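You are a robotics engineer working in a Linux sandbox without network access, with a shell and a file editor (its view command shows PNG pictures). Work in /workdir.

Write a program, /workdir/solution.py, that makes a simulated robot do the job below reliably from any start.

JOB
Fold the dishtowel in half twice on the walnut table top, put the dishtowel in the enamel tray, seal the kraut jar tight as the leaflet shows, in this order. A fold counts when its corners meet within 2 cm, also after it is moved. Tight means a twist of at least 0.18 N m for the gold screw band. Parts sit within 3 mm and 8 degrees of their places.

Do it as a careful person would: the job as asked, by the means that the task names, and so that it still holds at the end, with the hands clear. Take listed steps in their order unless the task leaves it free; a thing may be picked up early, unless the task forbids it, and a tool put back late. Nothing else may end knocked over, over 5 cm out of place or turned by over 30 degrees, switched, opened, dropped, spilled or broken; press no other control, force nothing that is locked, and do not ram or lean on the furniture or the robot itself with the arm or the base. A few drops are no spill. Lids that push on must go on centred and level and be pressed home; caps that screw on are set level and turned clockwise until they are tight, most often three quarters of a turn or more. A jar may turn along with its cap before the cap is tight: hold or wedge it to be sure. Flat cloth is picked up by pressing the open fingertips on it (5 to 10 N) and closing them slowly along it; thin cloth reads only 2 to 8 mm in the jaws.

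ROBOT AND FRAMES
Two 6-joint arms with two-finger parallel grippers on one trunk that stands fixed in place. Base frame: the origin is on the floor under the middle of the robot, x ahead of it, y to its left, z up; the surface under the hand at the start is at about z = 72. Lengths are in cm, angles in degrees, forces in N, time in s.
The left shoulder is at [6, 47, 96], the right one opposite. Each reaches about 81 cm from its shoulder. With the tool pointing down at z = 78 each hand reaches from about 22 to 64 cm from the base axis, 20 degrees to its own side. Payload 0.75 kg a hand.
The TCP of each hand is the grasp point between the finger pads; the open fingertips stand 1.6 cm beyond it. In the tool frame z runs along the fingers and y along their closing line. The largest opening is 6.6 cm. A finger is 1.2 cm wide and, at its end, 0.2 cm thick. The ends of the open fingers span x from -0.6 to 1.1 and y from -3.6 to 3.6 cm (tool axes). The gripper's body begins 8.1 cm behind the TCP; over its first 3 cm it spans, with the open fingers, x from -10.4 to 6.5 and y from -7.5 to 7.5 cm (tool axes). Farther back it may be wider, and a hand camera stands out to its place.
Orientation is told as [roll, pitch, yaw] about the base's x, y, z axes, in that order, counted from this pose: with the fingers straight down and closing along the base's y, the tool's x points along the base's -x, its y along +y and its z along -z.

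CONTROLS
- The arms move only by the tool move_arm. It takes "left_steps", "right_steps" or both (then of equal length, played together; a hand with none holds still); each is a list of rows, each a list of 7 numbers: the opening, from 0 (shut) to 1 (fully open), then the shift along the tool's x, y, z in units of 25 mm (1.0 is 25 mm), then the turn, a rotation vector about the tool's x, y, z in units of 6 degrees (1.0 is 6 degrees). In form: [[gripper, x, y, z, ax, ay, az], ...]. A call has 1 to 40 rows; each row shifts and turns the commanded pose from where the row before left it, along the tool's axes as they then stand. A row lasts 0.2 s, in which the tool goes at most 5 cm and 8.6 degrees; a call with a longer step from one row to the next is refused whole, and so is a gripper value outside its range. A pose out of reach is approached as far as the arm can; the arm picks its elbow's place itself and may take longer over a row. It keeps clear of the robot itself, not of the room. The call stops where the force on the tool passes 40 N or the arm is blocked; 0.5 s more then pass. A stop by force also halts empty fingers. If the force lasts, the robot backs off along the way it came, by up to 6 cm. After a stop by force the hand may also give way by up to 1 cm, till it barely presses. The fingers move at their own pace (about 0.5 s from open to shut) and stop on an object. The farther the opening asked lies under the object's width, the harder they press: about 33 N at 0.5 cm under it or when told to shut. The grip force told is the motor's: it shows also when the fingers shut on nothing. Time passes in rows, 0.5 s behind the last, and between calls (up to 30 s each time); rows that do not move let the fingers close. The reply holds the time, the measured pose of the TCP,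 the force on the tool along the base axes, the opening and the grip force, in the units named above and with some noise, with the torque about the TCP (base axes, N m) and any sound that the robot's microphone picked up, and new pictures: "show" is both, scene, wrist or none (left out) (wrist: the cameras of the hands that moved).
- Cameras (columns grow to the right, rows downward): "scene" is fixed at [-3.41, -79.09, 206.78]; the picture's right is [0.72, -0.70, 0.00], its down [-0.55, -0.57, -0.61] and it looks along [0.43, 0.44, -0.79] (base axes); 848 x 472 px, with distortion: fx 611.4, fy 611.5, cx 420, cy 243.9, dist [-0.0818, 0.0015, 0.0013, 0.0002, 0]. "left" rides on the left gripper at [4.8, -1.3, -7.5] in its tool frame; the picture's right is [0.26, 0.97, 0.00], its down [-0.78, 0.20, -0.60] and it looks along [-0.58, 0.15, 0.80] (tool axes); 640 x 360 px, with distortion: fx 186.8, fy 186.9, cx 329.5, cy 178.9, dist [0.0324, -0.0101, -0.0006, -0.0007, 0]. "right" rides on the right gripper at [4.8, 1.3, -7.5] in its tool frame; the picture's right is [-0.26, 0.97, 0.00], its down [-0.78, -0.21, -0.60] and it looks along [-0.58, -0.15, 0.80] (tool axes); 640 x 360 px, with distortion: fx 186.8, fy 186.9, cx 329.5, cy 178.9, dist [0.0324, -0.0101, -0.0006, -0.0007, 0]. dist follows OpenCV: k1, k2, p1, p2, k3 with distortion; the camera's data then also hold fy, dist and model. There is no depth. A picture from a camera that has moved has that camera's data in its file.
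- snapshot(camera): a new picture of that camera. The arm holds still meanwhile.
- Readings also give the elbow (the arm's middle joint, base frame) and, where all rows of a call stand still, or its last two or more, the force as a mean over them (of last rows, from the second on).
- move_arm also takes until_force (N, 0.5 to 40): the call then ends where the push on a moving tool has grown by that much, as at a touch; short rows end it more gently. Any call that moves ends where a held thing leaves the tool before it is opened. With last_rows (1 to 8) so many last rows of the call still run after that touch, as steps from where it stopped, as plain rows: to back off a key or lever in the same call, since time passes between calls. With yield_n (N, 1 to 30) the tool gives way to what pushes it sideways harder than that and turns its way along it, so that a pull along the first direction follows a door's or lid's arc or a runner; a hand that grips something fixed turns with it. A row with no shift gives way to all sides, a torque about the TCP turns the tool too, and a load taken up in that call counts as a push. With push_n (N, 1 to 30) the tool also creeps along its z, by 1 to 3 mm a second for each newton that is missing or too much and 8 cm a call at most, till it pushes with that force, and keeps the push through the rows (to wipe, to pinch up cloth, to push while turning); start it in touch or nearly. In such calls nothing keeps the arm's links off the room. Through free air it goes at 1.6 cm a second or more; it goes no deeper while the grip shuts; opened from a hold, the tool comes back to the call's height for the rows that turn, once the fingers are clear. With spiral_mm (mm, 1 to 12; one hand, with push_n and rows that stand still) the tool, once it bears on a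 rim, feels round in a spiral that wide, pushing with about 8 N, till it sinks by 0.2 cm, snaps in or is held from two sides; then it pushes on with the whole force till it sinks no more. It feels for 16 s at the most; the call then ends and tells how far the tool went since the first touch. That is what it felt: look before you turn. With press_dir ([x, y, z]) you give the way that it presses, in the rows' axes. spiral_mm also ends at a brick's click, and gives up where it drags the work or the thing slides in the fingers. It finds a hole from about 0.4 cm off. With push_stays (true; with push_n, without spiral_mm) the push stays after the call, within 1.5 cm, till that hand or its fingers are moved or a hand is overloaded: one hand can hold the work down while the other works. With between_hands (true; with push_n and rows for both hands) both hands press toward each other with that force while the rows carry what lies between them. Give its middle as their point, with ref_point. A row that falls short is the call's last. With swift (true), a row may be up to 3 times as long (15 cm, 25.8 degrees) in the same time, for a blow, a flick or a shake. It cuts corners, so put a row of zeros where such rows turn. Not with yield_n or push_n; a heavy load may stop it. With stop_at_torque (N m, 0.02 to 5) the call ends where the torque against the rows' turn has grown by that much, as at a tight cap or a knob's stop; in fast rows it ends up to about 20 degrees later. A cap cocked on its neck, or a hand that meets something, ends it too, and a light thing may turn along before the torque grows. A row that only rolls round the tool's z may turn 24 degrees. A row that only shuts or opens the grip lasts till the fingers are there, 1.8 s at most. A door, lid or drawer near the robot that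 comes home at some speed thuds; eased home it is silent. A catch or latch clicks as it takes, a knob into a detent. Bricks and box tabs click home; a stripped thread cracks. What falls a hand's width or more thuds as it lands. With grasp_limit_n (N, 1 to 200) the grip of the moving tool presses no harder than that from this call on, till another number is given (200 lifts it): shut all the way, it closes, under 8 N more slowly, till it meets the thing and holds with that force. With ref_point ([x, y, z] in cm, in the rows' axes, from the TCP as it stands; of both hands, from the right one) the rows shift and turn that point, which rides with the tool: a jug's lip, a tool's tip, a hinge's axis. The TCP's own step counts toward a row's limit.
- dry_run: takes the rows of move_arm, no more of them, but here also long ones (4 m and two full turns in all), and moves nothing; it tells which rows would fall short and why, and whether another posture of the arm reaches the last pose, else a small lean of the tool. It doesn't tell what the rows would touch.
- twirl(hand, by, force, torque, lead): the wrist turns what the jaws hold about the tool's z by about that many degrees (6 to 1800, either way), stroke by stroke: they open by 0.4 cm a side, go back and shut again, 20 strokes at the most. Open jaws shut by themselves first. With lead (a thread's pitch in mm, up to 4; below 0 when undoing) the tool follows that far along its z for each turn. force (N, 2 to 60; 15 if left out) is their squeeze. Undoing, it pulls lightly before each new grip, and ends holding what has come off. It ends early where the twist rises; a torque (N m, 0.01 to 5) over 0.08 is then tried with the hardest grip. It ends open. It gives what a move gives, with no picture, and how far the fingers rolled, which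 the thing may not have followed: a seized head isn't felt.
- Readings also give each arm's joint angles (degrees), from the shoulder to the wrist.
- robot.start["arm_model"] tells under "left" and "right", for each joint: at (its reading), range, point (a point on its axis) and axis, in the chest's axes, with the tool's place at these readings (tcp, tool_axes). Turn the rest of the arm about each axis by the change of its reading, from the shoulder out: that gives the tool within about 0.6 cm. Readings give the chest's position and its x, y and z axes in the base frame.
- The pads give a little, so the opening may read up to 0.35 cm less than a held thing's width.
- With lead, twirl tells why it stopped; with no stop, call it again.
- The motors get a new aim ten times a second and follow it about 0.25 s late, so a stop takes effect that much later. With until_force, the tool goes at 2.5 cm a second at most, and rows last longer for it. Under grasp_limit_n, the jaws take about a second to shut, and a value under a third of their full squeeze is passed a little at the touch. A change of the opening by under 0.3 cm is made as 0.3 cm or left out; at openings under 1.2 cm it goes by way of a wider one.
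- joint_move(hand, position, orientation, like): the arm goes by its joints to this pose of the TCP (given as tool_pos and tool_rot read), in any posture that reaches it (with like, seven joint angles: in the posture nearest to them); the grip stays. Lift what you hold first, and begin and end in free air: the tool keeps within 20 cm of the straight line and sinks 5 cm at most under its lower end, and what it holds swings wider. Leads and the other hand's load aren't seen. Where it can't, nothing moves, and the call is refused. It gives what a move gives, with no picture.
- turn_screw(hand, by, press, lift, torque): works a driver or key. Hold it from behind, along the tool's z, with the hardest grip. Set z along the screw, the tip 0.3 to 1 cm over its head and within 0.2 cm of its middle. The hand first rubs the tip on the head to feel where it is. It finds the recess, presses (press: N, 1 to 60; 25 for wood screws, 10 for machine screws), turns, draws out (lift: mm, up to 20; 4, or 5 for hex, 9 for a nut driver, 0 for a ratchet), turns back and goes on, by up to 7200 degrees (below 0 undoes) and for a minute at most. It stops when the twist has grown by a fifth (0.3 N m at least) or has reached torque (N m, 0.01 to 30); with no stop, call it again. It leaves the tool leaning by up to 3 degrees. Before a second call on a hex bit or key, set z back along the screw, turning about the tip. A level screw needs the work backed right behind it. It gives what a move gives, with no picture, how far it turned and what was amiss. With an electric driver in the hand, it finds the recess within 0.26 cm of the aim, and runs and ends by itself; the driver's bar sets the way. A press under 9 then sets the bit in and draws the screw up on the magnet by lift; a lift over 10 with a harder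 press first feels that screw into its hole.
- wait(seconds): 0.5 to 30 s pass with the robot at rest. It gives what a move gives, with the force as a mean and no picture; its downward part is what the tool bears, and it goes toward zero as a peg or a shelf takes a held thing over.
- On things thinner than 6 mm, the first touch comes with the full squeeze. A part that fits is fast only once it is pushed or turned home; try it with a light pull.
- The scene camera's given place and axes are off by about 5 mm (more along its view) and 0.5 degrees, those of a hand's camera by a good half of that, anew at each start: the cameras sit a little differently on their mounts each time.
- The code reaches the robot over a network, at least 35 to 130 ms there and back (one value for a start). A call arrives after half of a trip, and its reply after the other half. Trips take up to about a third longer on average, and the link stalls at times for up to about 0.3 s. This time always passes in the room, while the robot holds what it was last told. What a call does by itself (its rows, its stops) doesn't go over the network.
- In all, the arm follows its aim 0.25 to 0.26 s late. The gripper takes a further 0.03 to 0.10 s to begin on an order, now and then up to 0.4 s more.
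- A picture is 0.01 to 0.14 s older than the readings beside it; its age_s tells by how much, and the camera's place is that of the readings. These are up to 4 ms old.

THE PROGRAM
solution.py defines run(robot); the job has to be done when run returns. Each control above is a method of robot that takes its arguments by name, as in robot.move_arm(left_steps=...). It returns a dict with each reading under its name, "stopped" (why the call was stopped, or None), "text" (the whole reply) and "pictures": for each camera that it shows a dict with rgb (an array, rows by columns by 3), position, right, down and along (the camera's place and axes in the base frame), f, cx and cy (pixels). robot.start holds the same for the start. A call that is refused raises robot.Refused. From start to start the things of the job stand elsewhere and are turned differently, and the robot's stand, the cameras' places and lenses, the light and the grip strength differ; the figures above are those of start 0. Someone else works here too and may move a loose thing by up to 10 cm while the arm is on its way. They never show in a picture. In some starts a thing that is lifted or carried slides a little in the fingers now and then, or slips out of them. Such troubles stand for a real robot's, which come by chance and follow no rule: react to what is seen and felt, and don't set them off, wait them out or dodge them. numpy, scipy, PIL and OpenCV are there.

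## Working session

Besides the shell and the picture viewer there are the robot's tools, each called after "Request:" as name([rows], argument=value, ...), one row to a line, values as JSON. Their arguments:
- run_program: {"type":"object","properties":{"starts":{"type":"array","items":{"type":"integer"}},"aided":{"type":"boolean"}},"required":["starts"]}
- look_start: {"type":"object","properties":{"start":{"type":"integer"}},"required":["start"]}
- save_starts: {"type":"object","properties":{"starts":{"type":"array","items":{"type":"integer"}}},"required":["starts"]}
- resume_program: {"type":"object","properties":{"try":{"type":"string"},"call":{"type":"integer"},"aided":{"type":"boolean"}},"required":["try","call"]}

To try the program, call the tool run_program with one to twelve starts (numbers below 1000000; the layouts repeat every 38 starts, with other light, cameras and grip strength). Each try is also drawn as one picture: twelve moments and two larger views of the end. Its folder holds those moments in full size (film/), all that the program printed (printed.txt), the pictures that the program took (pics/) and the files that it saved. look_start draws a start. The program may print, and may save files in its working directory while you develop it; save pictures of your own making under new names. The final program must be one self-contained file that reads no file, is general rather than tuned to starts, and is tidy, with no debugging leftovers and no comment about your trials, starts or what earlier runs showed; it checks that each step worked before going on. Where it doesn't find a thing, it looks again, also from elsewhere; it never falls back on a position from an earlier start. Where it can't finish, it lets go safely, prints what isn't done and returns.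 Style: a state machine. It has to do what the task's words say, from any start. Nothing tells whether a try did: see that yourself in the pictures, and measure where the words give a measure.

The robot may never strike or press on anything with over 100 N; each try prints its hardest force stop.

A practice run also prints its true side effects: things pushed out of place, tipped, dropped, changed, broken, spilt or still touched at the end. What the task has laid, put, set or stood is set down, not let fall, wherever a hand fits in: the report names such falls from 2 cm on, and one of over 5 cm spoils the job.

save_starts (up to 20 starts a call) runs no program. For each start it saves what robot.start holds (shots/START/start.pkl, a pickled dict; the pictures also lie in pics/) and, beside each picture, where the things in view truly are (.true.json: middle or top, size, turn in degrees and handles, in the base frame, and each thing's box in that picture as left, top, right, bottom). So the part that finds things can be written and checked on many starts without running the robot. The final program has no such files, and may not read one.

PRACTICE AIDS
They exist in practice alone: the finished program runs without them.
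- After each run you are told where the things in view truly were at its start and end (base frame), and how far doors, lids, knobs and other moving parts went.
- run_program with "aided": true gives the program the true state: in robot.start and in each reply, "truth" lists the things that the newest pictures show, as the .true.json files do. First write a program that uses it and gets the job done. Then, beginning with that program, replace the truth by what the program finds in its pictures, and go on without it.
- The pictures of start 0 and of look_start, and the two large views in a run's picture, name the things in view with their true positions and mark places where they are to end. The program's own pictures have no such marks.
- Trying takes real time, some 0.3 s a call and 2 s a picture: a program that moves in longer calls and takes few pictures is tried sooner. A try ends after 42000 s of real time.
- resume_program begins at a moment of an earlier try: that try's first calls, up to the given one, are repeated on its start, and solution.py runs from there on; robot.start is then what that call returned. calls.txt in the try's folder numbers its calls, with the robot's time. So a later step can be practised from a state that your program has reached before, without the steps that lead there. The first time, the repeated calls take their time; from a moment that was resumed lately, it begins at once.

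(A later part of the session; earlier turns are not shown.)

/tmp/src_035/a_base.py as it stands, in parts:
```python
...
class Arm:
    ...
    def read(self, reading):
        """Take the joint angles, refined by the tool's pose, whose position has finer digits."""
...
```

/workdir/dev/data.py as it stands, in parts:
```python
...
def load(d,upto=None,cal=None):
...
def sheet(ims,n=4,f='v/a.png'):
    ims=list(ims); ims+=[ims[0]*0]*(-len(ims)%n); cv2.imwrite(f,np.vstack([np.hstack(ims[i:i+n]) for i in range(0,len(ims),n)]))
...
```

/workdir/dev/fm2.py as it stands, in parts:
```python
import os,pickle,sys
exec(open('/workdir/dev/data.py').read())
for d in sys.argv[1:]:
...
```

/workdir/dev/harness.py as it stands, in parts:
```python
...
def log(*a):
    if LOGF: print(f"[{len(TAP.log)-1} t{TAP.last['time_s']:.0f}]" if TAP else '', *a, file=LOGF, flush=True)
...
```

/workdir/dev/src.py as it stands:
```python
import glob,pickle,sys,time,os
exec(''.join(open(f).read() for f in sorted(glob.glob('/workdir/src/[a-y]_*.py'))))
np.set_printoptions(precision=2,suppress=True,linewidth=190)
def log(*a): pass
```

View /workdir/v/a.png

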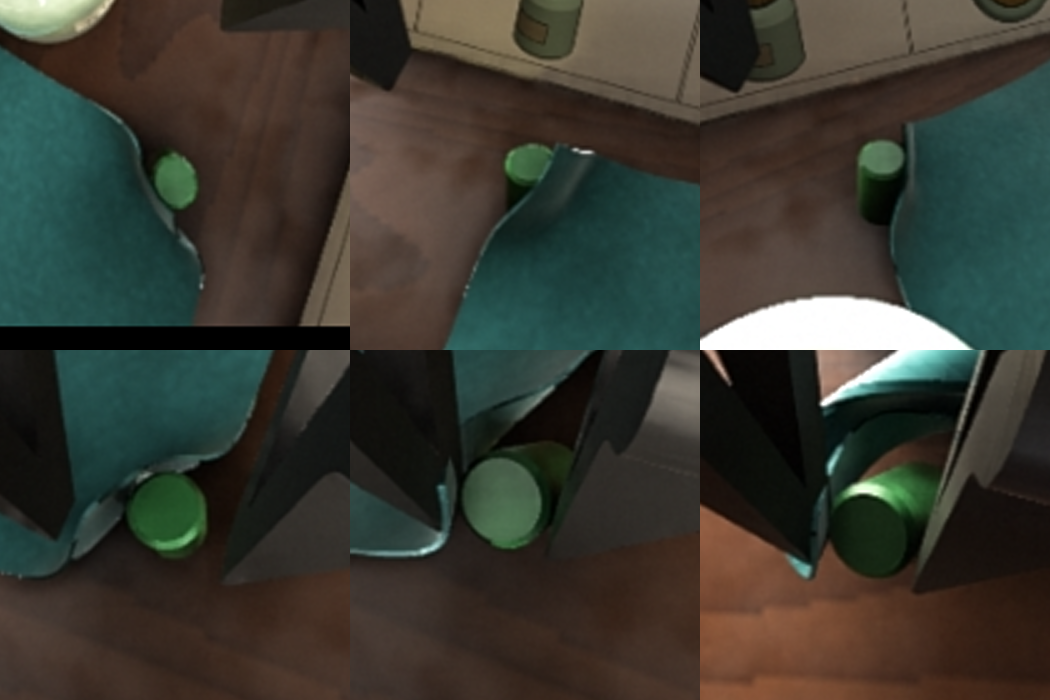

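```bash
cd /workdir; for s in 21 33 17 12; do echo == $s; grep -E "\] +(plan|flat|laid|roll|corner|slid|gripped \[|dragged|landed|packet|taken|STOP|SHORT|left corner|landing)" runs/036_start$s/log.txt | sed 's/  */ /g' | cut -c1-190 | head -$([ $s = 17 -o $s = 12 ] && echo 15 || echo 9); done
```

```text
== 21
[41 t133] plan [0. 0.] [0, 0] [46. -0.78] 98 2.4 55
[43 t141] flat err [ 0.39 -0.45] -1.0 40.2 29.8
[52 t165] laid [1.6 6.2] c0(+21.1,+7.3,0.2) c3(+19.9,+6.2,0.1) c2(-20.1,+5.4,0.1) c1(-14.2,+7.5,0.2)
[54 t168] roll 5
[58 t176] corner [0.1 6.4]
[60 t177] corner [1. 6.2]
[62 t179] corner [1.4 6.1]
[64 t180] corner [1.6 5.1]
[64 t180] slid [1.9 6. ] c0(+22.6,+6.3,0.1) c3(+20.9,+5.6,0.1) c2(-15.9,+12.8,0.1) c1(-9.9,+13.2,0.2)
== 33
[29 t117] plan [0. 0.] [0, 0] [34. -5.25] 90 3.5 2
[31 t127] flat err [ 0.67 -0.78] -1.0 40.2 29.8
[40 t149] laid [3.4 6.1] c0(+21.5,+7.3,0.1) c3(+18.1,+7.2,0.1) c2(-21.3,+1.1,0.1) c1(-18.7,+6.6,0.1)
[42 t154] roll 46
[46 t161] corner [-0.4 6.6]
[48 t163] corner [0.3 6.5]
[50 t164] corner [1.3 5.9]
[50 t164] slid [3.5 5.6] c0(+22.2,+6.8,0.1) c3(+18.7,+6.8,0.1) c2(-14.8,+12.9,-1.1) c1(-10.5,+13.2,-4.7)
[52 t168] STOP stopped in row 1 (right hand): the force on the tool passed its limit at 51 N (the readings are from after the stop); the commanded pose is now the me
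== 17
[23 t85] plan [0. 0.] [0, 0] [34. -4.15] 90 2.8 11
[25 t108] flat err [0.27 0.42] 0.3 40.2 29.8
[34 t135] laid [2.2 1.7] c0(+20.8,+6.5,0.1) c3(+18.6,+6.6,0.1) c2(-20.5,+6.0,0.1) c1(-19.3,+7.2,0.1)
[36 t139] roll 46
[40 t147] corner [-0.5 5.5]
[42 t148] corner [-0.6 4.7]
[42 t148] slid [2.2 1. ] c0(+21.3,+6.0,0.1) c3(+19.1,+6.2,0.1) c2(-18.4,+8.6,0.3) c1(-17.6,+9.2,0.2)
[45 t153] gripped [2.2 1. ] c0(+21.4,+5.8,0.1) c3(+19.2,+6.1,0.1) c2(-19.4,+8.4,0.9) c1(-18.6,+9.0,1.0)
[47 t160] dragged REL c0(+1.0,+0.1) c3(-0.9,-0.1) c2(-34.2,-0.8) c1(-33.8,-0.2) max 38.3 z [0.1, 0.1, 15.1, 14.9] top 88.0 m [25.0, -10.0] w 0.25
[47 t160] left corner err 0.46 -0.28 heading 90
[48 t164] landing [ 30.56 -11.24 0. ] 91.31117156234899 35
[51 t172] landed REL c0(+0.9,+0.1) c3(-0.9,-0.1) c2(-1.1,-0.3) c1(-0.9,+0.1) max 2.9 z [0.1, 0.1, 2.1, 0.8] top 74.3 m [25.0, -10.0] w 0.25
[53 t177] packet REL c0(+0.9,+0.0) c3(-0.9,-0.0) c2(-0.6,-0.2) c1(-0.9,+0.2) max 1.8 z [0.1, 0.1, 0.5, 0.4] top 74.2 m [25.0, -10.0] w 6.59
[56 t188] packet REL c0(+0.9,-0.0) c3(-0.9,+0.0) c2(-0.6,-0.2) c1(-0.9,+0.2) max 1.9 z [0.1, 0.1, 0.5, 0.4] top 74.3 m [27.7, -3.7] w 6.59
[61 t198] taken REL c0(+0.9,-0.0) c3(-0.9,+0.0) c2(-2.1,+0.1) c1(-1.8,+0.3) max 3.0 z [0.1, 0.1, 0.6, 0.4] top 74.6 m [27.4, -2.5] w 0.47
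== 12
[25 t101] plan [0. 0.] [0, 0] [31. 5.27] 90 3.4 38
[27 t125] flat err [-0.09 -0.9 ] -2.0 40.2 29.8
[35 t151] laid [1.6 1.2] c0(+21.4,+6.7,0.1) c3(+19.8,+6.3,0.1) c2(-19.5,+5.8,0.1) c1(-18.5,+6.4,0.2)
[37 t155] roll 39
[41 t163] corner [-1.1 5.3]
[41 t163] slid [1.6 1. ] c0(+21.8,+6.3,0.1) c3(+20.2,+5.9,0.1) c2(-18.6,+6.8,0.3) c1(-17.7,+7.2,0.2)
[44 t169] gripped [1.7 0.9] c0(+21.9,+6.3,0.1) c3(+20.2,+5.9,0.1) c2(-18.8,+6.5,1.0) c1(-18.0,+6.9,0.8)
[46 t175] dragged REL c0(+0.8,+0.2) c3(-0.8,-0.2) c2(-33.9,-0.7) c1(-33.5,-0.4) max 37.9 z [0.1, 0.1, 15.5, 15.1] top 88.3 m [24.0, 1.8] w 0.24
[46 t175] left corner err -0.13 0.57 heading 90
[47 t179] landing [28.84 0.07 0. ] 90.78482326379566 11
[50 t186] landed REL c0(+0.7,+0.2) c3(-0.7,-0.2) c2(-0.9,+0.1) c1(-0.5,+0.2) max 2.7 z [0.4, 0.1, 2.6, 1.4] top 74.7 m [24.0, 1.9] w 0.24
[52 t193] packet REL c0(+0.8,+0.1) c3(-0.8,-0.1) c2(+0.1,+0.2) c1(-0.2,+0.4) max 1.5 z [0.2, 0.1, 0.6, 0.5] top 74.4 m [24.0, 1.8] w 6.59
[55 t204] packet REL c0(+0.8,+0.2) c3(-0.8,-0.2) c2(+0.0,+0.2) c1(-0.3,+0.4) max 1.6 z [0.2, 0.1, 0.6, 0.5] top 74.4 m [19.4, 0.4] w 6.59
[63 t218] taken REL c0(+0.7,+0.2) c3(-0.7,-0.2) c2(-0.8,+0.4) c1(-0.4,+0.4) max 1.7 z [0.2, 0.1, 0.6, 0.5] top 75.5 m [19.4, 0.4] w 0.35
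[68 t233] packet REL c0(+0.6,+0.2) c3(-0.6,-0.2) c2(-0.8,+0.3) c1(-0.7,+0.3) max 1.5 z [0.6, 0.5, 1.1, 0.9] top 74.1 m [33.8, -31.0] w 6.59
```

```bash
cd /workdir; OMP_NUM_THREADS=1 python3 - <<'E'
import os,pickle,sys,re
exec(open('/workdir/dev/data.py').read())
ims=[]
for s in (21,33,17):
    D=f'/workdir/runs/036_start{s}'; cs=[int(l[1:].split()[0]) for l in open(D+'/log.txt') if '] corner' in l]
    arms,views,T=load(D,cs[min(2,len(cs)-1)]+10)
    R=[v for v in views if v.arm.name=='right' and v.call>=cs[0]][:3]
    for v in R: im=v.rgb[::-1,::-1,::-1][:,100:540].copy(); cv2.putText(im,f'{s} {v.call}',(4,20),0,.7,(0,255,255),2); ims.append(im)
    ims+=[ims[0]*0]*(-len(ims)%3)
sheet(ims,3)
E
```

```text
(no output)
```

View /workdir/v/a.png

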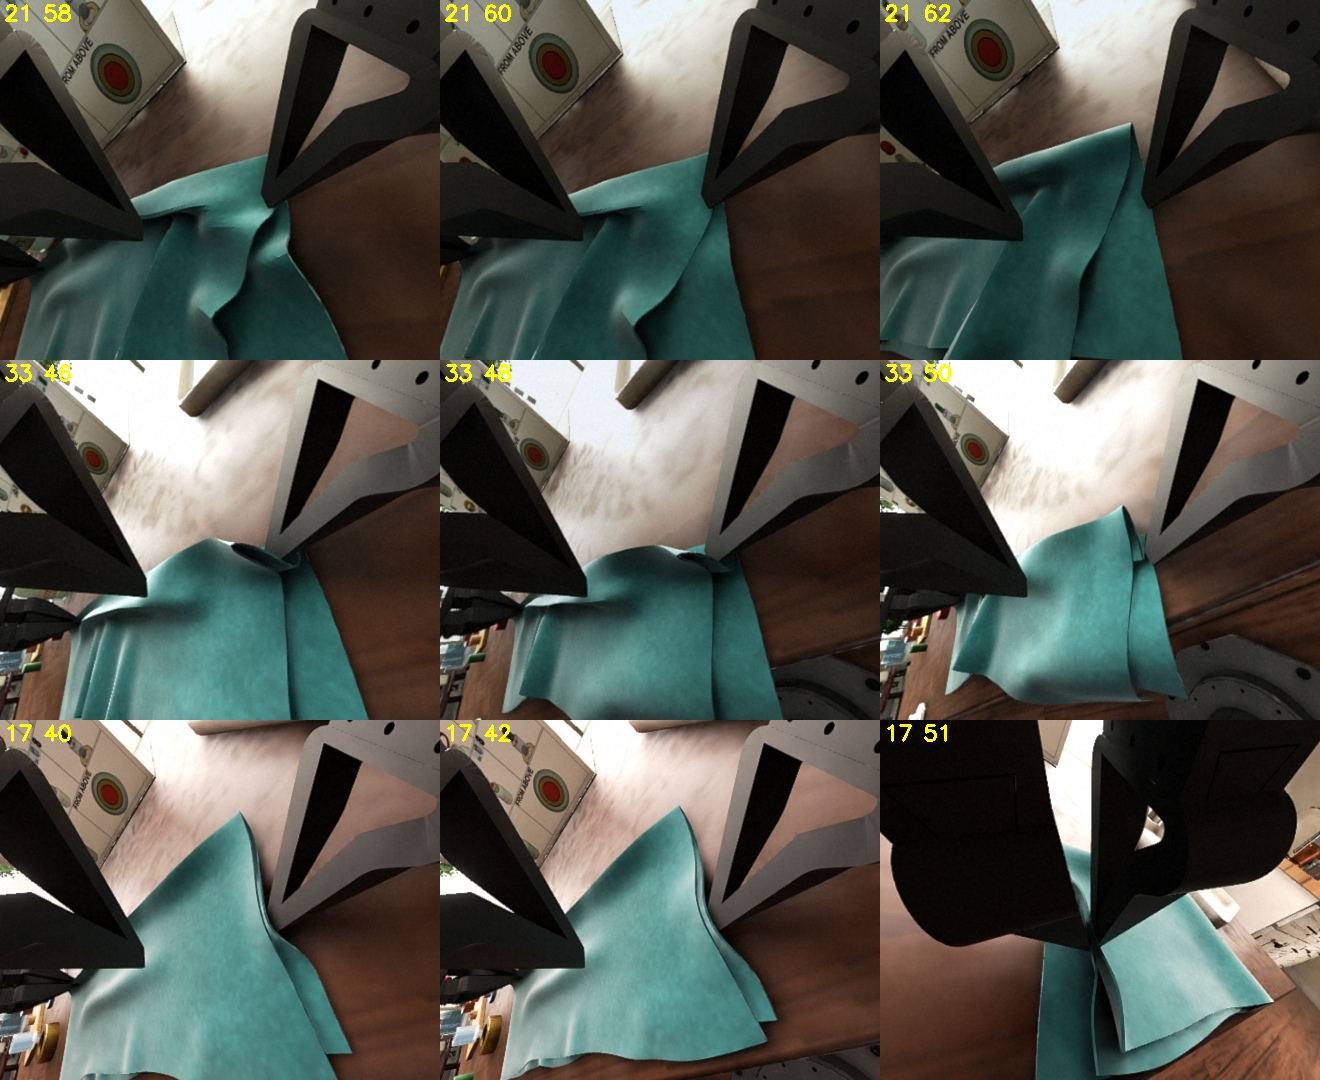

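```bash
cd /workdir; ls; wc -l src/*.py; cat mk.sh; cat dev/ed.py; cat src/a_base.py
```

```text
dev
mk.sh
ov.py
ov.txt
ov2.py
pics
runs
shots
solution.py
src
start0
v
   314 src/a_base.py
   270 src/b_view.py
   111 src/c_rig.py
   212 src/d_body.py
   153 src/e_scene.py
   294 src/f_hand.py
   273 src/g_seal.py
   495 src/h_towel.py
   235 src/i_job.py
  2357 total
#!/bin/sh
# usage: mk.sh DEVFILE...
cd /workdir; (cat src/[a-y]_*.py; cat dev/harness.py; for f in "$@"; do cat dev/$f.py; done) > solution.py; python -c "import solution"
def sub(f,a,b,n=1):
    p='/workdir/src/'+f; s=open(p).read(); assert s.count(a)>=1,(f,a); assert n==0 or s.count(a)==n,(f,a,s.count(a)); open(p,'w').write(s.replace(a,b))
def between(f,a,b,new):
    p='/workdir/src/'+f; s=open(p).read(); i=s.index(a); j=s.index(b,i) if b else len(s); open(p,'w').write(s[:i]+new+s[j:])
"""Fold a dishtowel twice, lay it in the tray, and seal the kraut jar with its airlock lid.

Lengths are in cm and angles in degrees. A pose is a pair (position, axes as columns).
"""
import collections
import contextlib
import functools
import itertools

import cv2
import numpy as np
from scipy import ndimage, optimize, sparse

X, Y, UP = np.eye(3)
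TABLE = 72.0
FINGER = 1.6        # from the TCP to the fingertips
JAWS = 6.6          # largest opening
JOINTS = [0, 1, 3, 4, 5, 6]
POINTING_DOWN = np.diag([-1.0, 1.0, -1.0])
FINGER_SECTIONS = np.array([        # corners of a finger's cross sections, from its inner face
    [[-half, 0, z], [half, 0, z], [half, thick, z], [-half, thick, z]]
    for z, half, thick in ((1.6, 0.62, 0.25), (0, 0.9, 0.8), (-2.8, 1.5, 2.2), (-3.8, 2.2, 4.0), (-8, 2.4, 4.3))])


class Trouble(Exception):
    """A step did not work."""


# ---------------------------------------------------------------- geometry

def norm(v):
    return np.linalg.norm(v, axis=-1)


def unit(v):
    v = np.asarray(v, float)
    return v / np.maximum(norm(v), 1e-12)[..., None]


def turn(vector):
    """Rotation matrix of a rotation vector."""
    return cv2.Rodrigues(np.radians(np.asarray(vector, float)))[0]


def turn_of(matrix):
    """Rotation vector of a rotation matrix."""
    half = (matrix - matrix.T)[[2, 0, 1], [1, 2, 0]] / 2
    cosine = (np.trace(matrix) - 1) / 2
    if cosine < -0.99:
        return np.degrees(cv2.Rodrigues(np.ascontiguousarray(matrix))[0].ravel())
    return unit(half) * np.degrees(np.arctan2(norm(half), cosine))


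def angle(a, b):
    return np.degrees(np.arccos(np.clip(np.sum(unit(a) * unit(b), -1), -1, 1)))


def swing(a, b):
    """The smallest rotation that takes direction a to direction b."""
    return turn(unit(np.cross(a, b) + 1e-9 * Y) * angle(a, b))


def bearing(v):
    return np.degrees(np.arctan2(v[1], v[0]))


def toward(heading):
    return turn(UP * heading) @ X


def wrap(degrees, period=360):
    return (degrees + period / 2) % period - period / 2


def at_height(point, z):
    return np.array([point[0], point[1], z], float)


def tool_axes(heading, tilt=0.0, roll=0.0):
    """Fingers down with the camera behind them, then tipped forward along the heading."""
    return turn(UP * heading) @ turn(-Y * tilt) @ turn(X * roll) @ POINTING_DOWN


def grid(low, high, step, z):
    """Points over a rectangle of the plane at height z, x along the rows and y along the columns."""
    xs, ys = (np.arange(low[k], high[k], step) for k in (0, 1))
    return np.stack(np.meshgrid(xs, ys, [z], indexing="ij"), -1)[:, :, 0]


def box_distance(beyond):
    """Signed distance from a box, given how far points lie beyond its faces."""
    return norm(np.maximum(beyond, 0)) + np.minimum(beyond.max(-1), 0)


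def raised(pose, height):
    return pose[0] + UP * height, pose[1]


def cross_matrix(v):
    return np.cross(np.eye(3), v[..., None, :])


# ---------------------------------------------------------------- arms

class Arm:
    """Kinematics of one arm, with its calibration and an estimate of its joints' friction.

    A joint moves only once its command leads it by more than its friction holds. The lead
    needed is the middle of that dead band plus or minus its half width; both are tracked.
    """

    STIFFNESS = np.array([300.0, 300, 300, 60, 60, 60])     # N cm per degree
    HALF_BAND = np.array([0.16, 0.0, 0.45, 0.18, 0.25, 0.16])
    FINE_GAIN = np.array([4.0, 22, 6, 2, 2.5, 1.5])         # lead per degree still to go

    def __init__(self, name, reading):
        self.name = name
        model = reading["arm_model"][name]
        chest = np.round(reading["chest position"], 1)
        self.home = np.array(model["at"])[JOINTS]
        self.limits = np.array(model["range"])[JOINTS]
        self.pivots = np.array(model["point"])[JOINTS] + chest
        self.hinges = unit(np.array(model["axis"])[JOINTS])
        self.tool = np.array(model["tcp"]) + chest, turn(turn_of(np.array(model["tool_axes"]).T))
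        self.shoulder = self.pivots[1]
        self.hand = np.sign(self.hinges[0, 2])          # the arms are mirror images
        self.wrist_length = norm(self.tool[0] - self.pivots[4])
        self.span = norm(self.pivots[2] - self.shoulder) + norm(self.pivots[4] - self.pivots[2])
        self.offsets, self.sag, self.white = np.zeros(6), np.zeros(6), np.ones(3)
        self.band = np.zeros((6, 2))
        self.band_doubt = np.tile(np.diag([0.5, 0.04]) ** 2, (6, 1, 1))
        self.read(reading)
        self.opening = self.width
        self.forget_command()
        camera = reading["pictures"][name]
        position, axes = self.command
        self.mount = (axes.T @ (camera["position"] - position), axes.T @ camera_axes(camera))

    def forward(self, q):
        """Tool pose and Jacobian (per degree) for joint angles q."""
        axes, shift, hinges, pivots = np.eye(3), np.zeros(3), [], []
        for hinge, pivot, change in zip(self.hinges, self.pivots, q - self.home):
            hinges.append(axes @ hinge)
            pivots.append(axes @ pivot + shift)
            step = turn(hinge * change)
            shift = shift + axes @ (pivot - step @ pivot)
            axes = axes @ step
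        position, hinges = axes @ self.tool[0] + shift, np.array(hinges)
        levers = np.radians(np.cross(hinges, position - np.array(pivots)))
        return position, axes @ self.tool[1], np.vstack([levers.T, hinges.T])

    def inverse(self, position, axes, q):
        for _ in range(60):
            p, r, jacobian = self.forward(q)
            error = np.r_[position - p, turn_of(axes @ r.T)]
            if np.abs(error).max() < 1e-3:
                break
            step = np.linalg.solve(jacobian.T @ jacobian + 1e-5 * np.eye(6), jacobian.T @ error)
            q = q + step * min(1, 15 / np.abs(step).max())
        return q

    def levers(self, q):
        """Lever of the hand's weight about each joint."""
        _, axes, jacobian = self.forward(q)
        return -np.degrees(jacobian[2]) + np.cross(jacobian[3:].T, 11 * axes[:, 2])[:, 2]

    def true_pose(self, q):
        return self.forward(q + self.offsets + self.sag * self.levers(q))[:2]

    def joints_for(self, position, axes, near=None):
        """Joint readings at which the tool truly has this pose."""
        if near is None:
            near = np.array([0.0, 15, 90, 0, 70, 0])
            near[0] = self.hand * bearing(position - self.wrist_length * axes[:, 2] - self.shoulder)
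            upright = swing(axes[:, 2], -UP) @ axes
            near[5] = wrap(near[0] - self.hand * bearing(-upright[:, 0]))
        q = self.inverse(position, axes, near + self.offsets) - self.offsets
        return q - self.sag * self.levers(q)

    def stretch(self, position, axes):
        """How much the arm lacks of being straight."""
        return self.span - norm(position - self.wrist_length * axes[:, 2] - self.shoulder)

    def reaches(self, position, axes, spare=2.5):
        if self.stretch(position, axes) < spare:
            return False
        q = self.joints_for(position, axes)
        return bool(np.all((q > self.limits[:, 0] + 2) & (q < self.limits[:, 1] - 2)) and abs(q[3]) < 110 and q[4] > 18
                    and norm(self.true_pose(q)[0] - position) < 0.1)

    @property
    def pose(self):
        return self.true_pose(self.q)

    def camera_pose(self, q):
        position, axes = self.true_pose(q)
        return position + axes @ self.mount[0], axes @ self.mount[1]

    def read(self, reading):
        """Take the joint angles, refined by the tool's pose, whose position has finer digits."""
        roll, pitch, yaw = reading[self.name + "_tool_rot"]
        q = np.array(reading[self.name + "_joint angles"])[JOINTS]
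        position, axes, jacobian = self.forward(q)
        error = np.r_[reading[self.name + "_tool_pos"] - position, turn_of(tool_axes(yaw, -pitch, roll) @ axes.T)]
        weighted = jacobian.T * [25, 25, 25, 1, 1, 1]
        self.q = q + np.linalg.solve(weighted @ jacobian + np.eye(6), weighted @ error)
        self.width = reading[self.name + "_gripper_width"]
        self.force = np.array(reading.get(self.name + "_mean force", reading[self.name + "_wrist_force"]))
        self.torque = np.array(reading[self.name + "_wrist_torque"])

    def forget_command(self):
        """The robot has made the measured pose its commanded one."""
        self.aim = self.q.copy()
        self.command = self.forward(self.aim)[:2]
        self.goal, self.push = self.pose, np.zeros(3)
        self.band[:, 0] = 0
        self.band_doubt[:, 0, :] = self.band_doubt[:, :, 0] = 0
        self.band_doubt[:, 0, 0] = 0.3 ** 2

    def dead_band(self, q):
        load = max(self.levers(q)[1], 10)
        middle = self.band[:, 0] + [0, 0.4 - 0.026 * load, 0.05, 0, -0.05, 0]
        half = self.band[:, 1] + self.HALF_BAND + [0, 0.026 * load, 0, 0, 0, 0]
        return middle, np.maximum(half, 0.03)

    def learn_friction(self, before):
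        """Kalman update of the dead bands after a move through free air."""
        middle, half = self.dead_band(self.q)
        travel = min(norm(self.q - before), 40)
        self.band_doubt += np.diag([0.04 + 0.008 * travel, 0.001 * travel]) ** 2
        for j in np.flatnonzero(np.abs(self.stroke) > 0.25):
            row = np.array([1, np.sign(self.stroke[j])])
            surprise = self.farthest[j] - self.q[j] - row[1] * half[j] - middle[j]
            gain = self.band_doubt[j] @ row / (row @ self.band_doubt[j] @ row + 0.08 ** 2)
            self.band[j] += gain * surprise
            self.band_doubt[j] -= np.outer(gain, row @ self.band_doubt[j])
        self.band[:, 0] += 0.5 * (np.abs(self.stroke) <= 0.25) * np.clip(self.wanted - self.q, -0.15, 0.15)

    def error(self):
        """How far the fingers are from their goal."""
        (p0, r0), (p1, r1) = self.pose, self.goal
        return norm(p1 - p0) + 2 * np.radians(norm(turn_of(r0.T @ r1)))

    def split_turn(self, pose):
        """The turn from the goal to a pose, as a swing and a spin that the wrist's range allows."""
        whole, spin = self.goal[1].T @ pose[1], 0.0
        if norm(turn_of(whole)) > (45 if abs(self.q[5]) < 125 else 8):
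            spin = self.hand * (self.joints_for(*pose)[5] - self.joints_for(*self.goal)[5])
        return turn_of(whole @ turn(-UP * spin)), spin

    def turn_to(self, pose):
        rest, spin = self.split_turn(pose)
        return norm(rest + UP * spin)

    def path(self, pose, count):
        """Poses on the straight way from the goal to a pose, which becomes the goal."""
        (p0, r0), (p1, r1) = self.goal, pose
        rest, spin = self.split_turn(pose)
        self.goal = np.array(p1, float), r1
        return [(p0 + (p1 - p0) * t, r0 @ turn(rest * t) @ turn(UP * spin * t))
                for t in np.arange(1, count + 1) / count]

    def row_toward(self, aim, opening):
        """The longest allowed row toward these joint angles."""
        self.aim = aim
        position, axes, _ = self.forward(aim)
        shift = self.command[1].T @ (position - self.command[0])
        spin = turn_of(self.command[1].T @ axes)
        share = 1 / max(1, norm(shift) / 4.9, norm(spin) / 8.5)
        self.arrived = share == 1
        self.command = self.command[0] + self.command[1] @ shift * share, self.command[1] @ turn(spin * share)
        return [float(np.clip(opening / JAWS, 0, 1)), *(shift * share / 2.5).tolist(), *(spin * share / 6).tolist()]

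    def rows(self, poses, openings, pushes):
        """Rows that lead each joint by its friction, and by what makes the tool push as asked."""
        rows, q = [], self.q
        self.wanted, self.stroke = self.q, np.zeros(6)
        for pose, opening, push in zip(poses, openings, pushes):
            q = self.joints_for(*pose, q)
            step = q - self.wanted
            self.stroke = np.where(step * self.stroke < -1e-4, 0, self.stroke) + step
            self.wanted = q
            middle, half = self.dead_band(q)
            lead = middle + half * np.tanh(self.FINE_GAIN * self.stroke / half)
            lead += np.degrees(self.forward(q)[2][:3].T @ push) / self.STIFFNESS
            rows.append(self.row_toward(q + lead, opening))
        while not self.arrived:
            rows.append(self.row_toward(self.aim, self.opening))
        self.farthest = self.aim
        return rows

    def stirring_rows(self, point, shift, radius, phase):
        """Rows that shift a point of the tool and swing it out and back in a level spiral.

        The motion comes mostly from the wrist, so that the big joints keep pressing down.
        """
        position, _, jacobian = self.forward(self.q)
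        ease = np.array([0.3, 0, 0.1, 1, 1, 0])
        motion = jacobian[:3] + np.radians(np.cross(jacobian[3:].T, point - position)).T
        joints = ease[:, None] * np.linalg.pinv(motion * ease)
        centre = self.aim + joints @ shift
        offsets = [radius * np.sin(np.pi * step / 18) ** 0.6 * toward(phase + 55 * step) for step in range(1, 18)]
        return [self.row_toward(centre + joints @ offset, self.opening) for offset in offsets + [np.zeros(3)]]

    def rolling_rows(self, degrees, pace):
        """Rows that turn the last joint alone, clockwise as seen from behind the hand."""
        count, spin = int(np.ceil(abs(degrees) / pace)), turn(UP * degrees)
        self.command, self.goal = (self.command[0], self.command[1] @ spin), (self.goal[0], self.goal[1] @ spin)
        self.aim = self.inverse(*self.command, self.aim + np.eye(6)[5] * self.hand * degrees)
        return [[float(self.opening / JAWS), 0, 0, 0, 0, 0, float(degrees / count / 6)]] * count

    def resting_row(self):
        """A row that takes the lead off the joints, which would else creep on."""
        return self.row_toward(self.wanted + self.dead_band(self.wanted)[0], self.opening)
```

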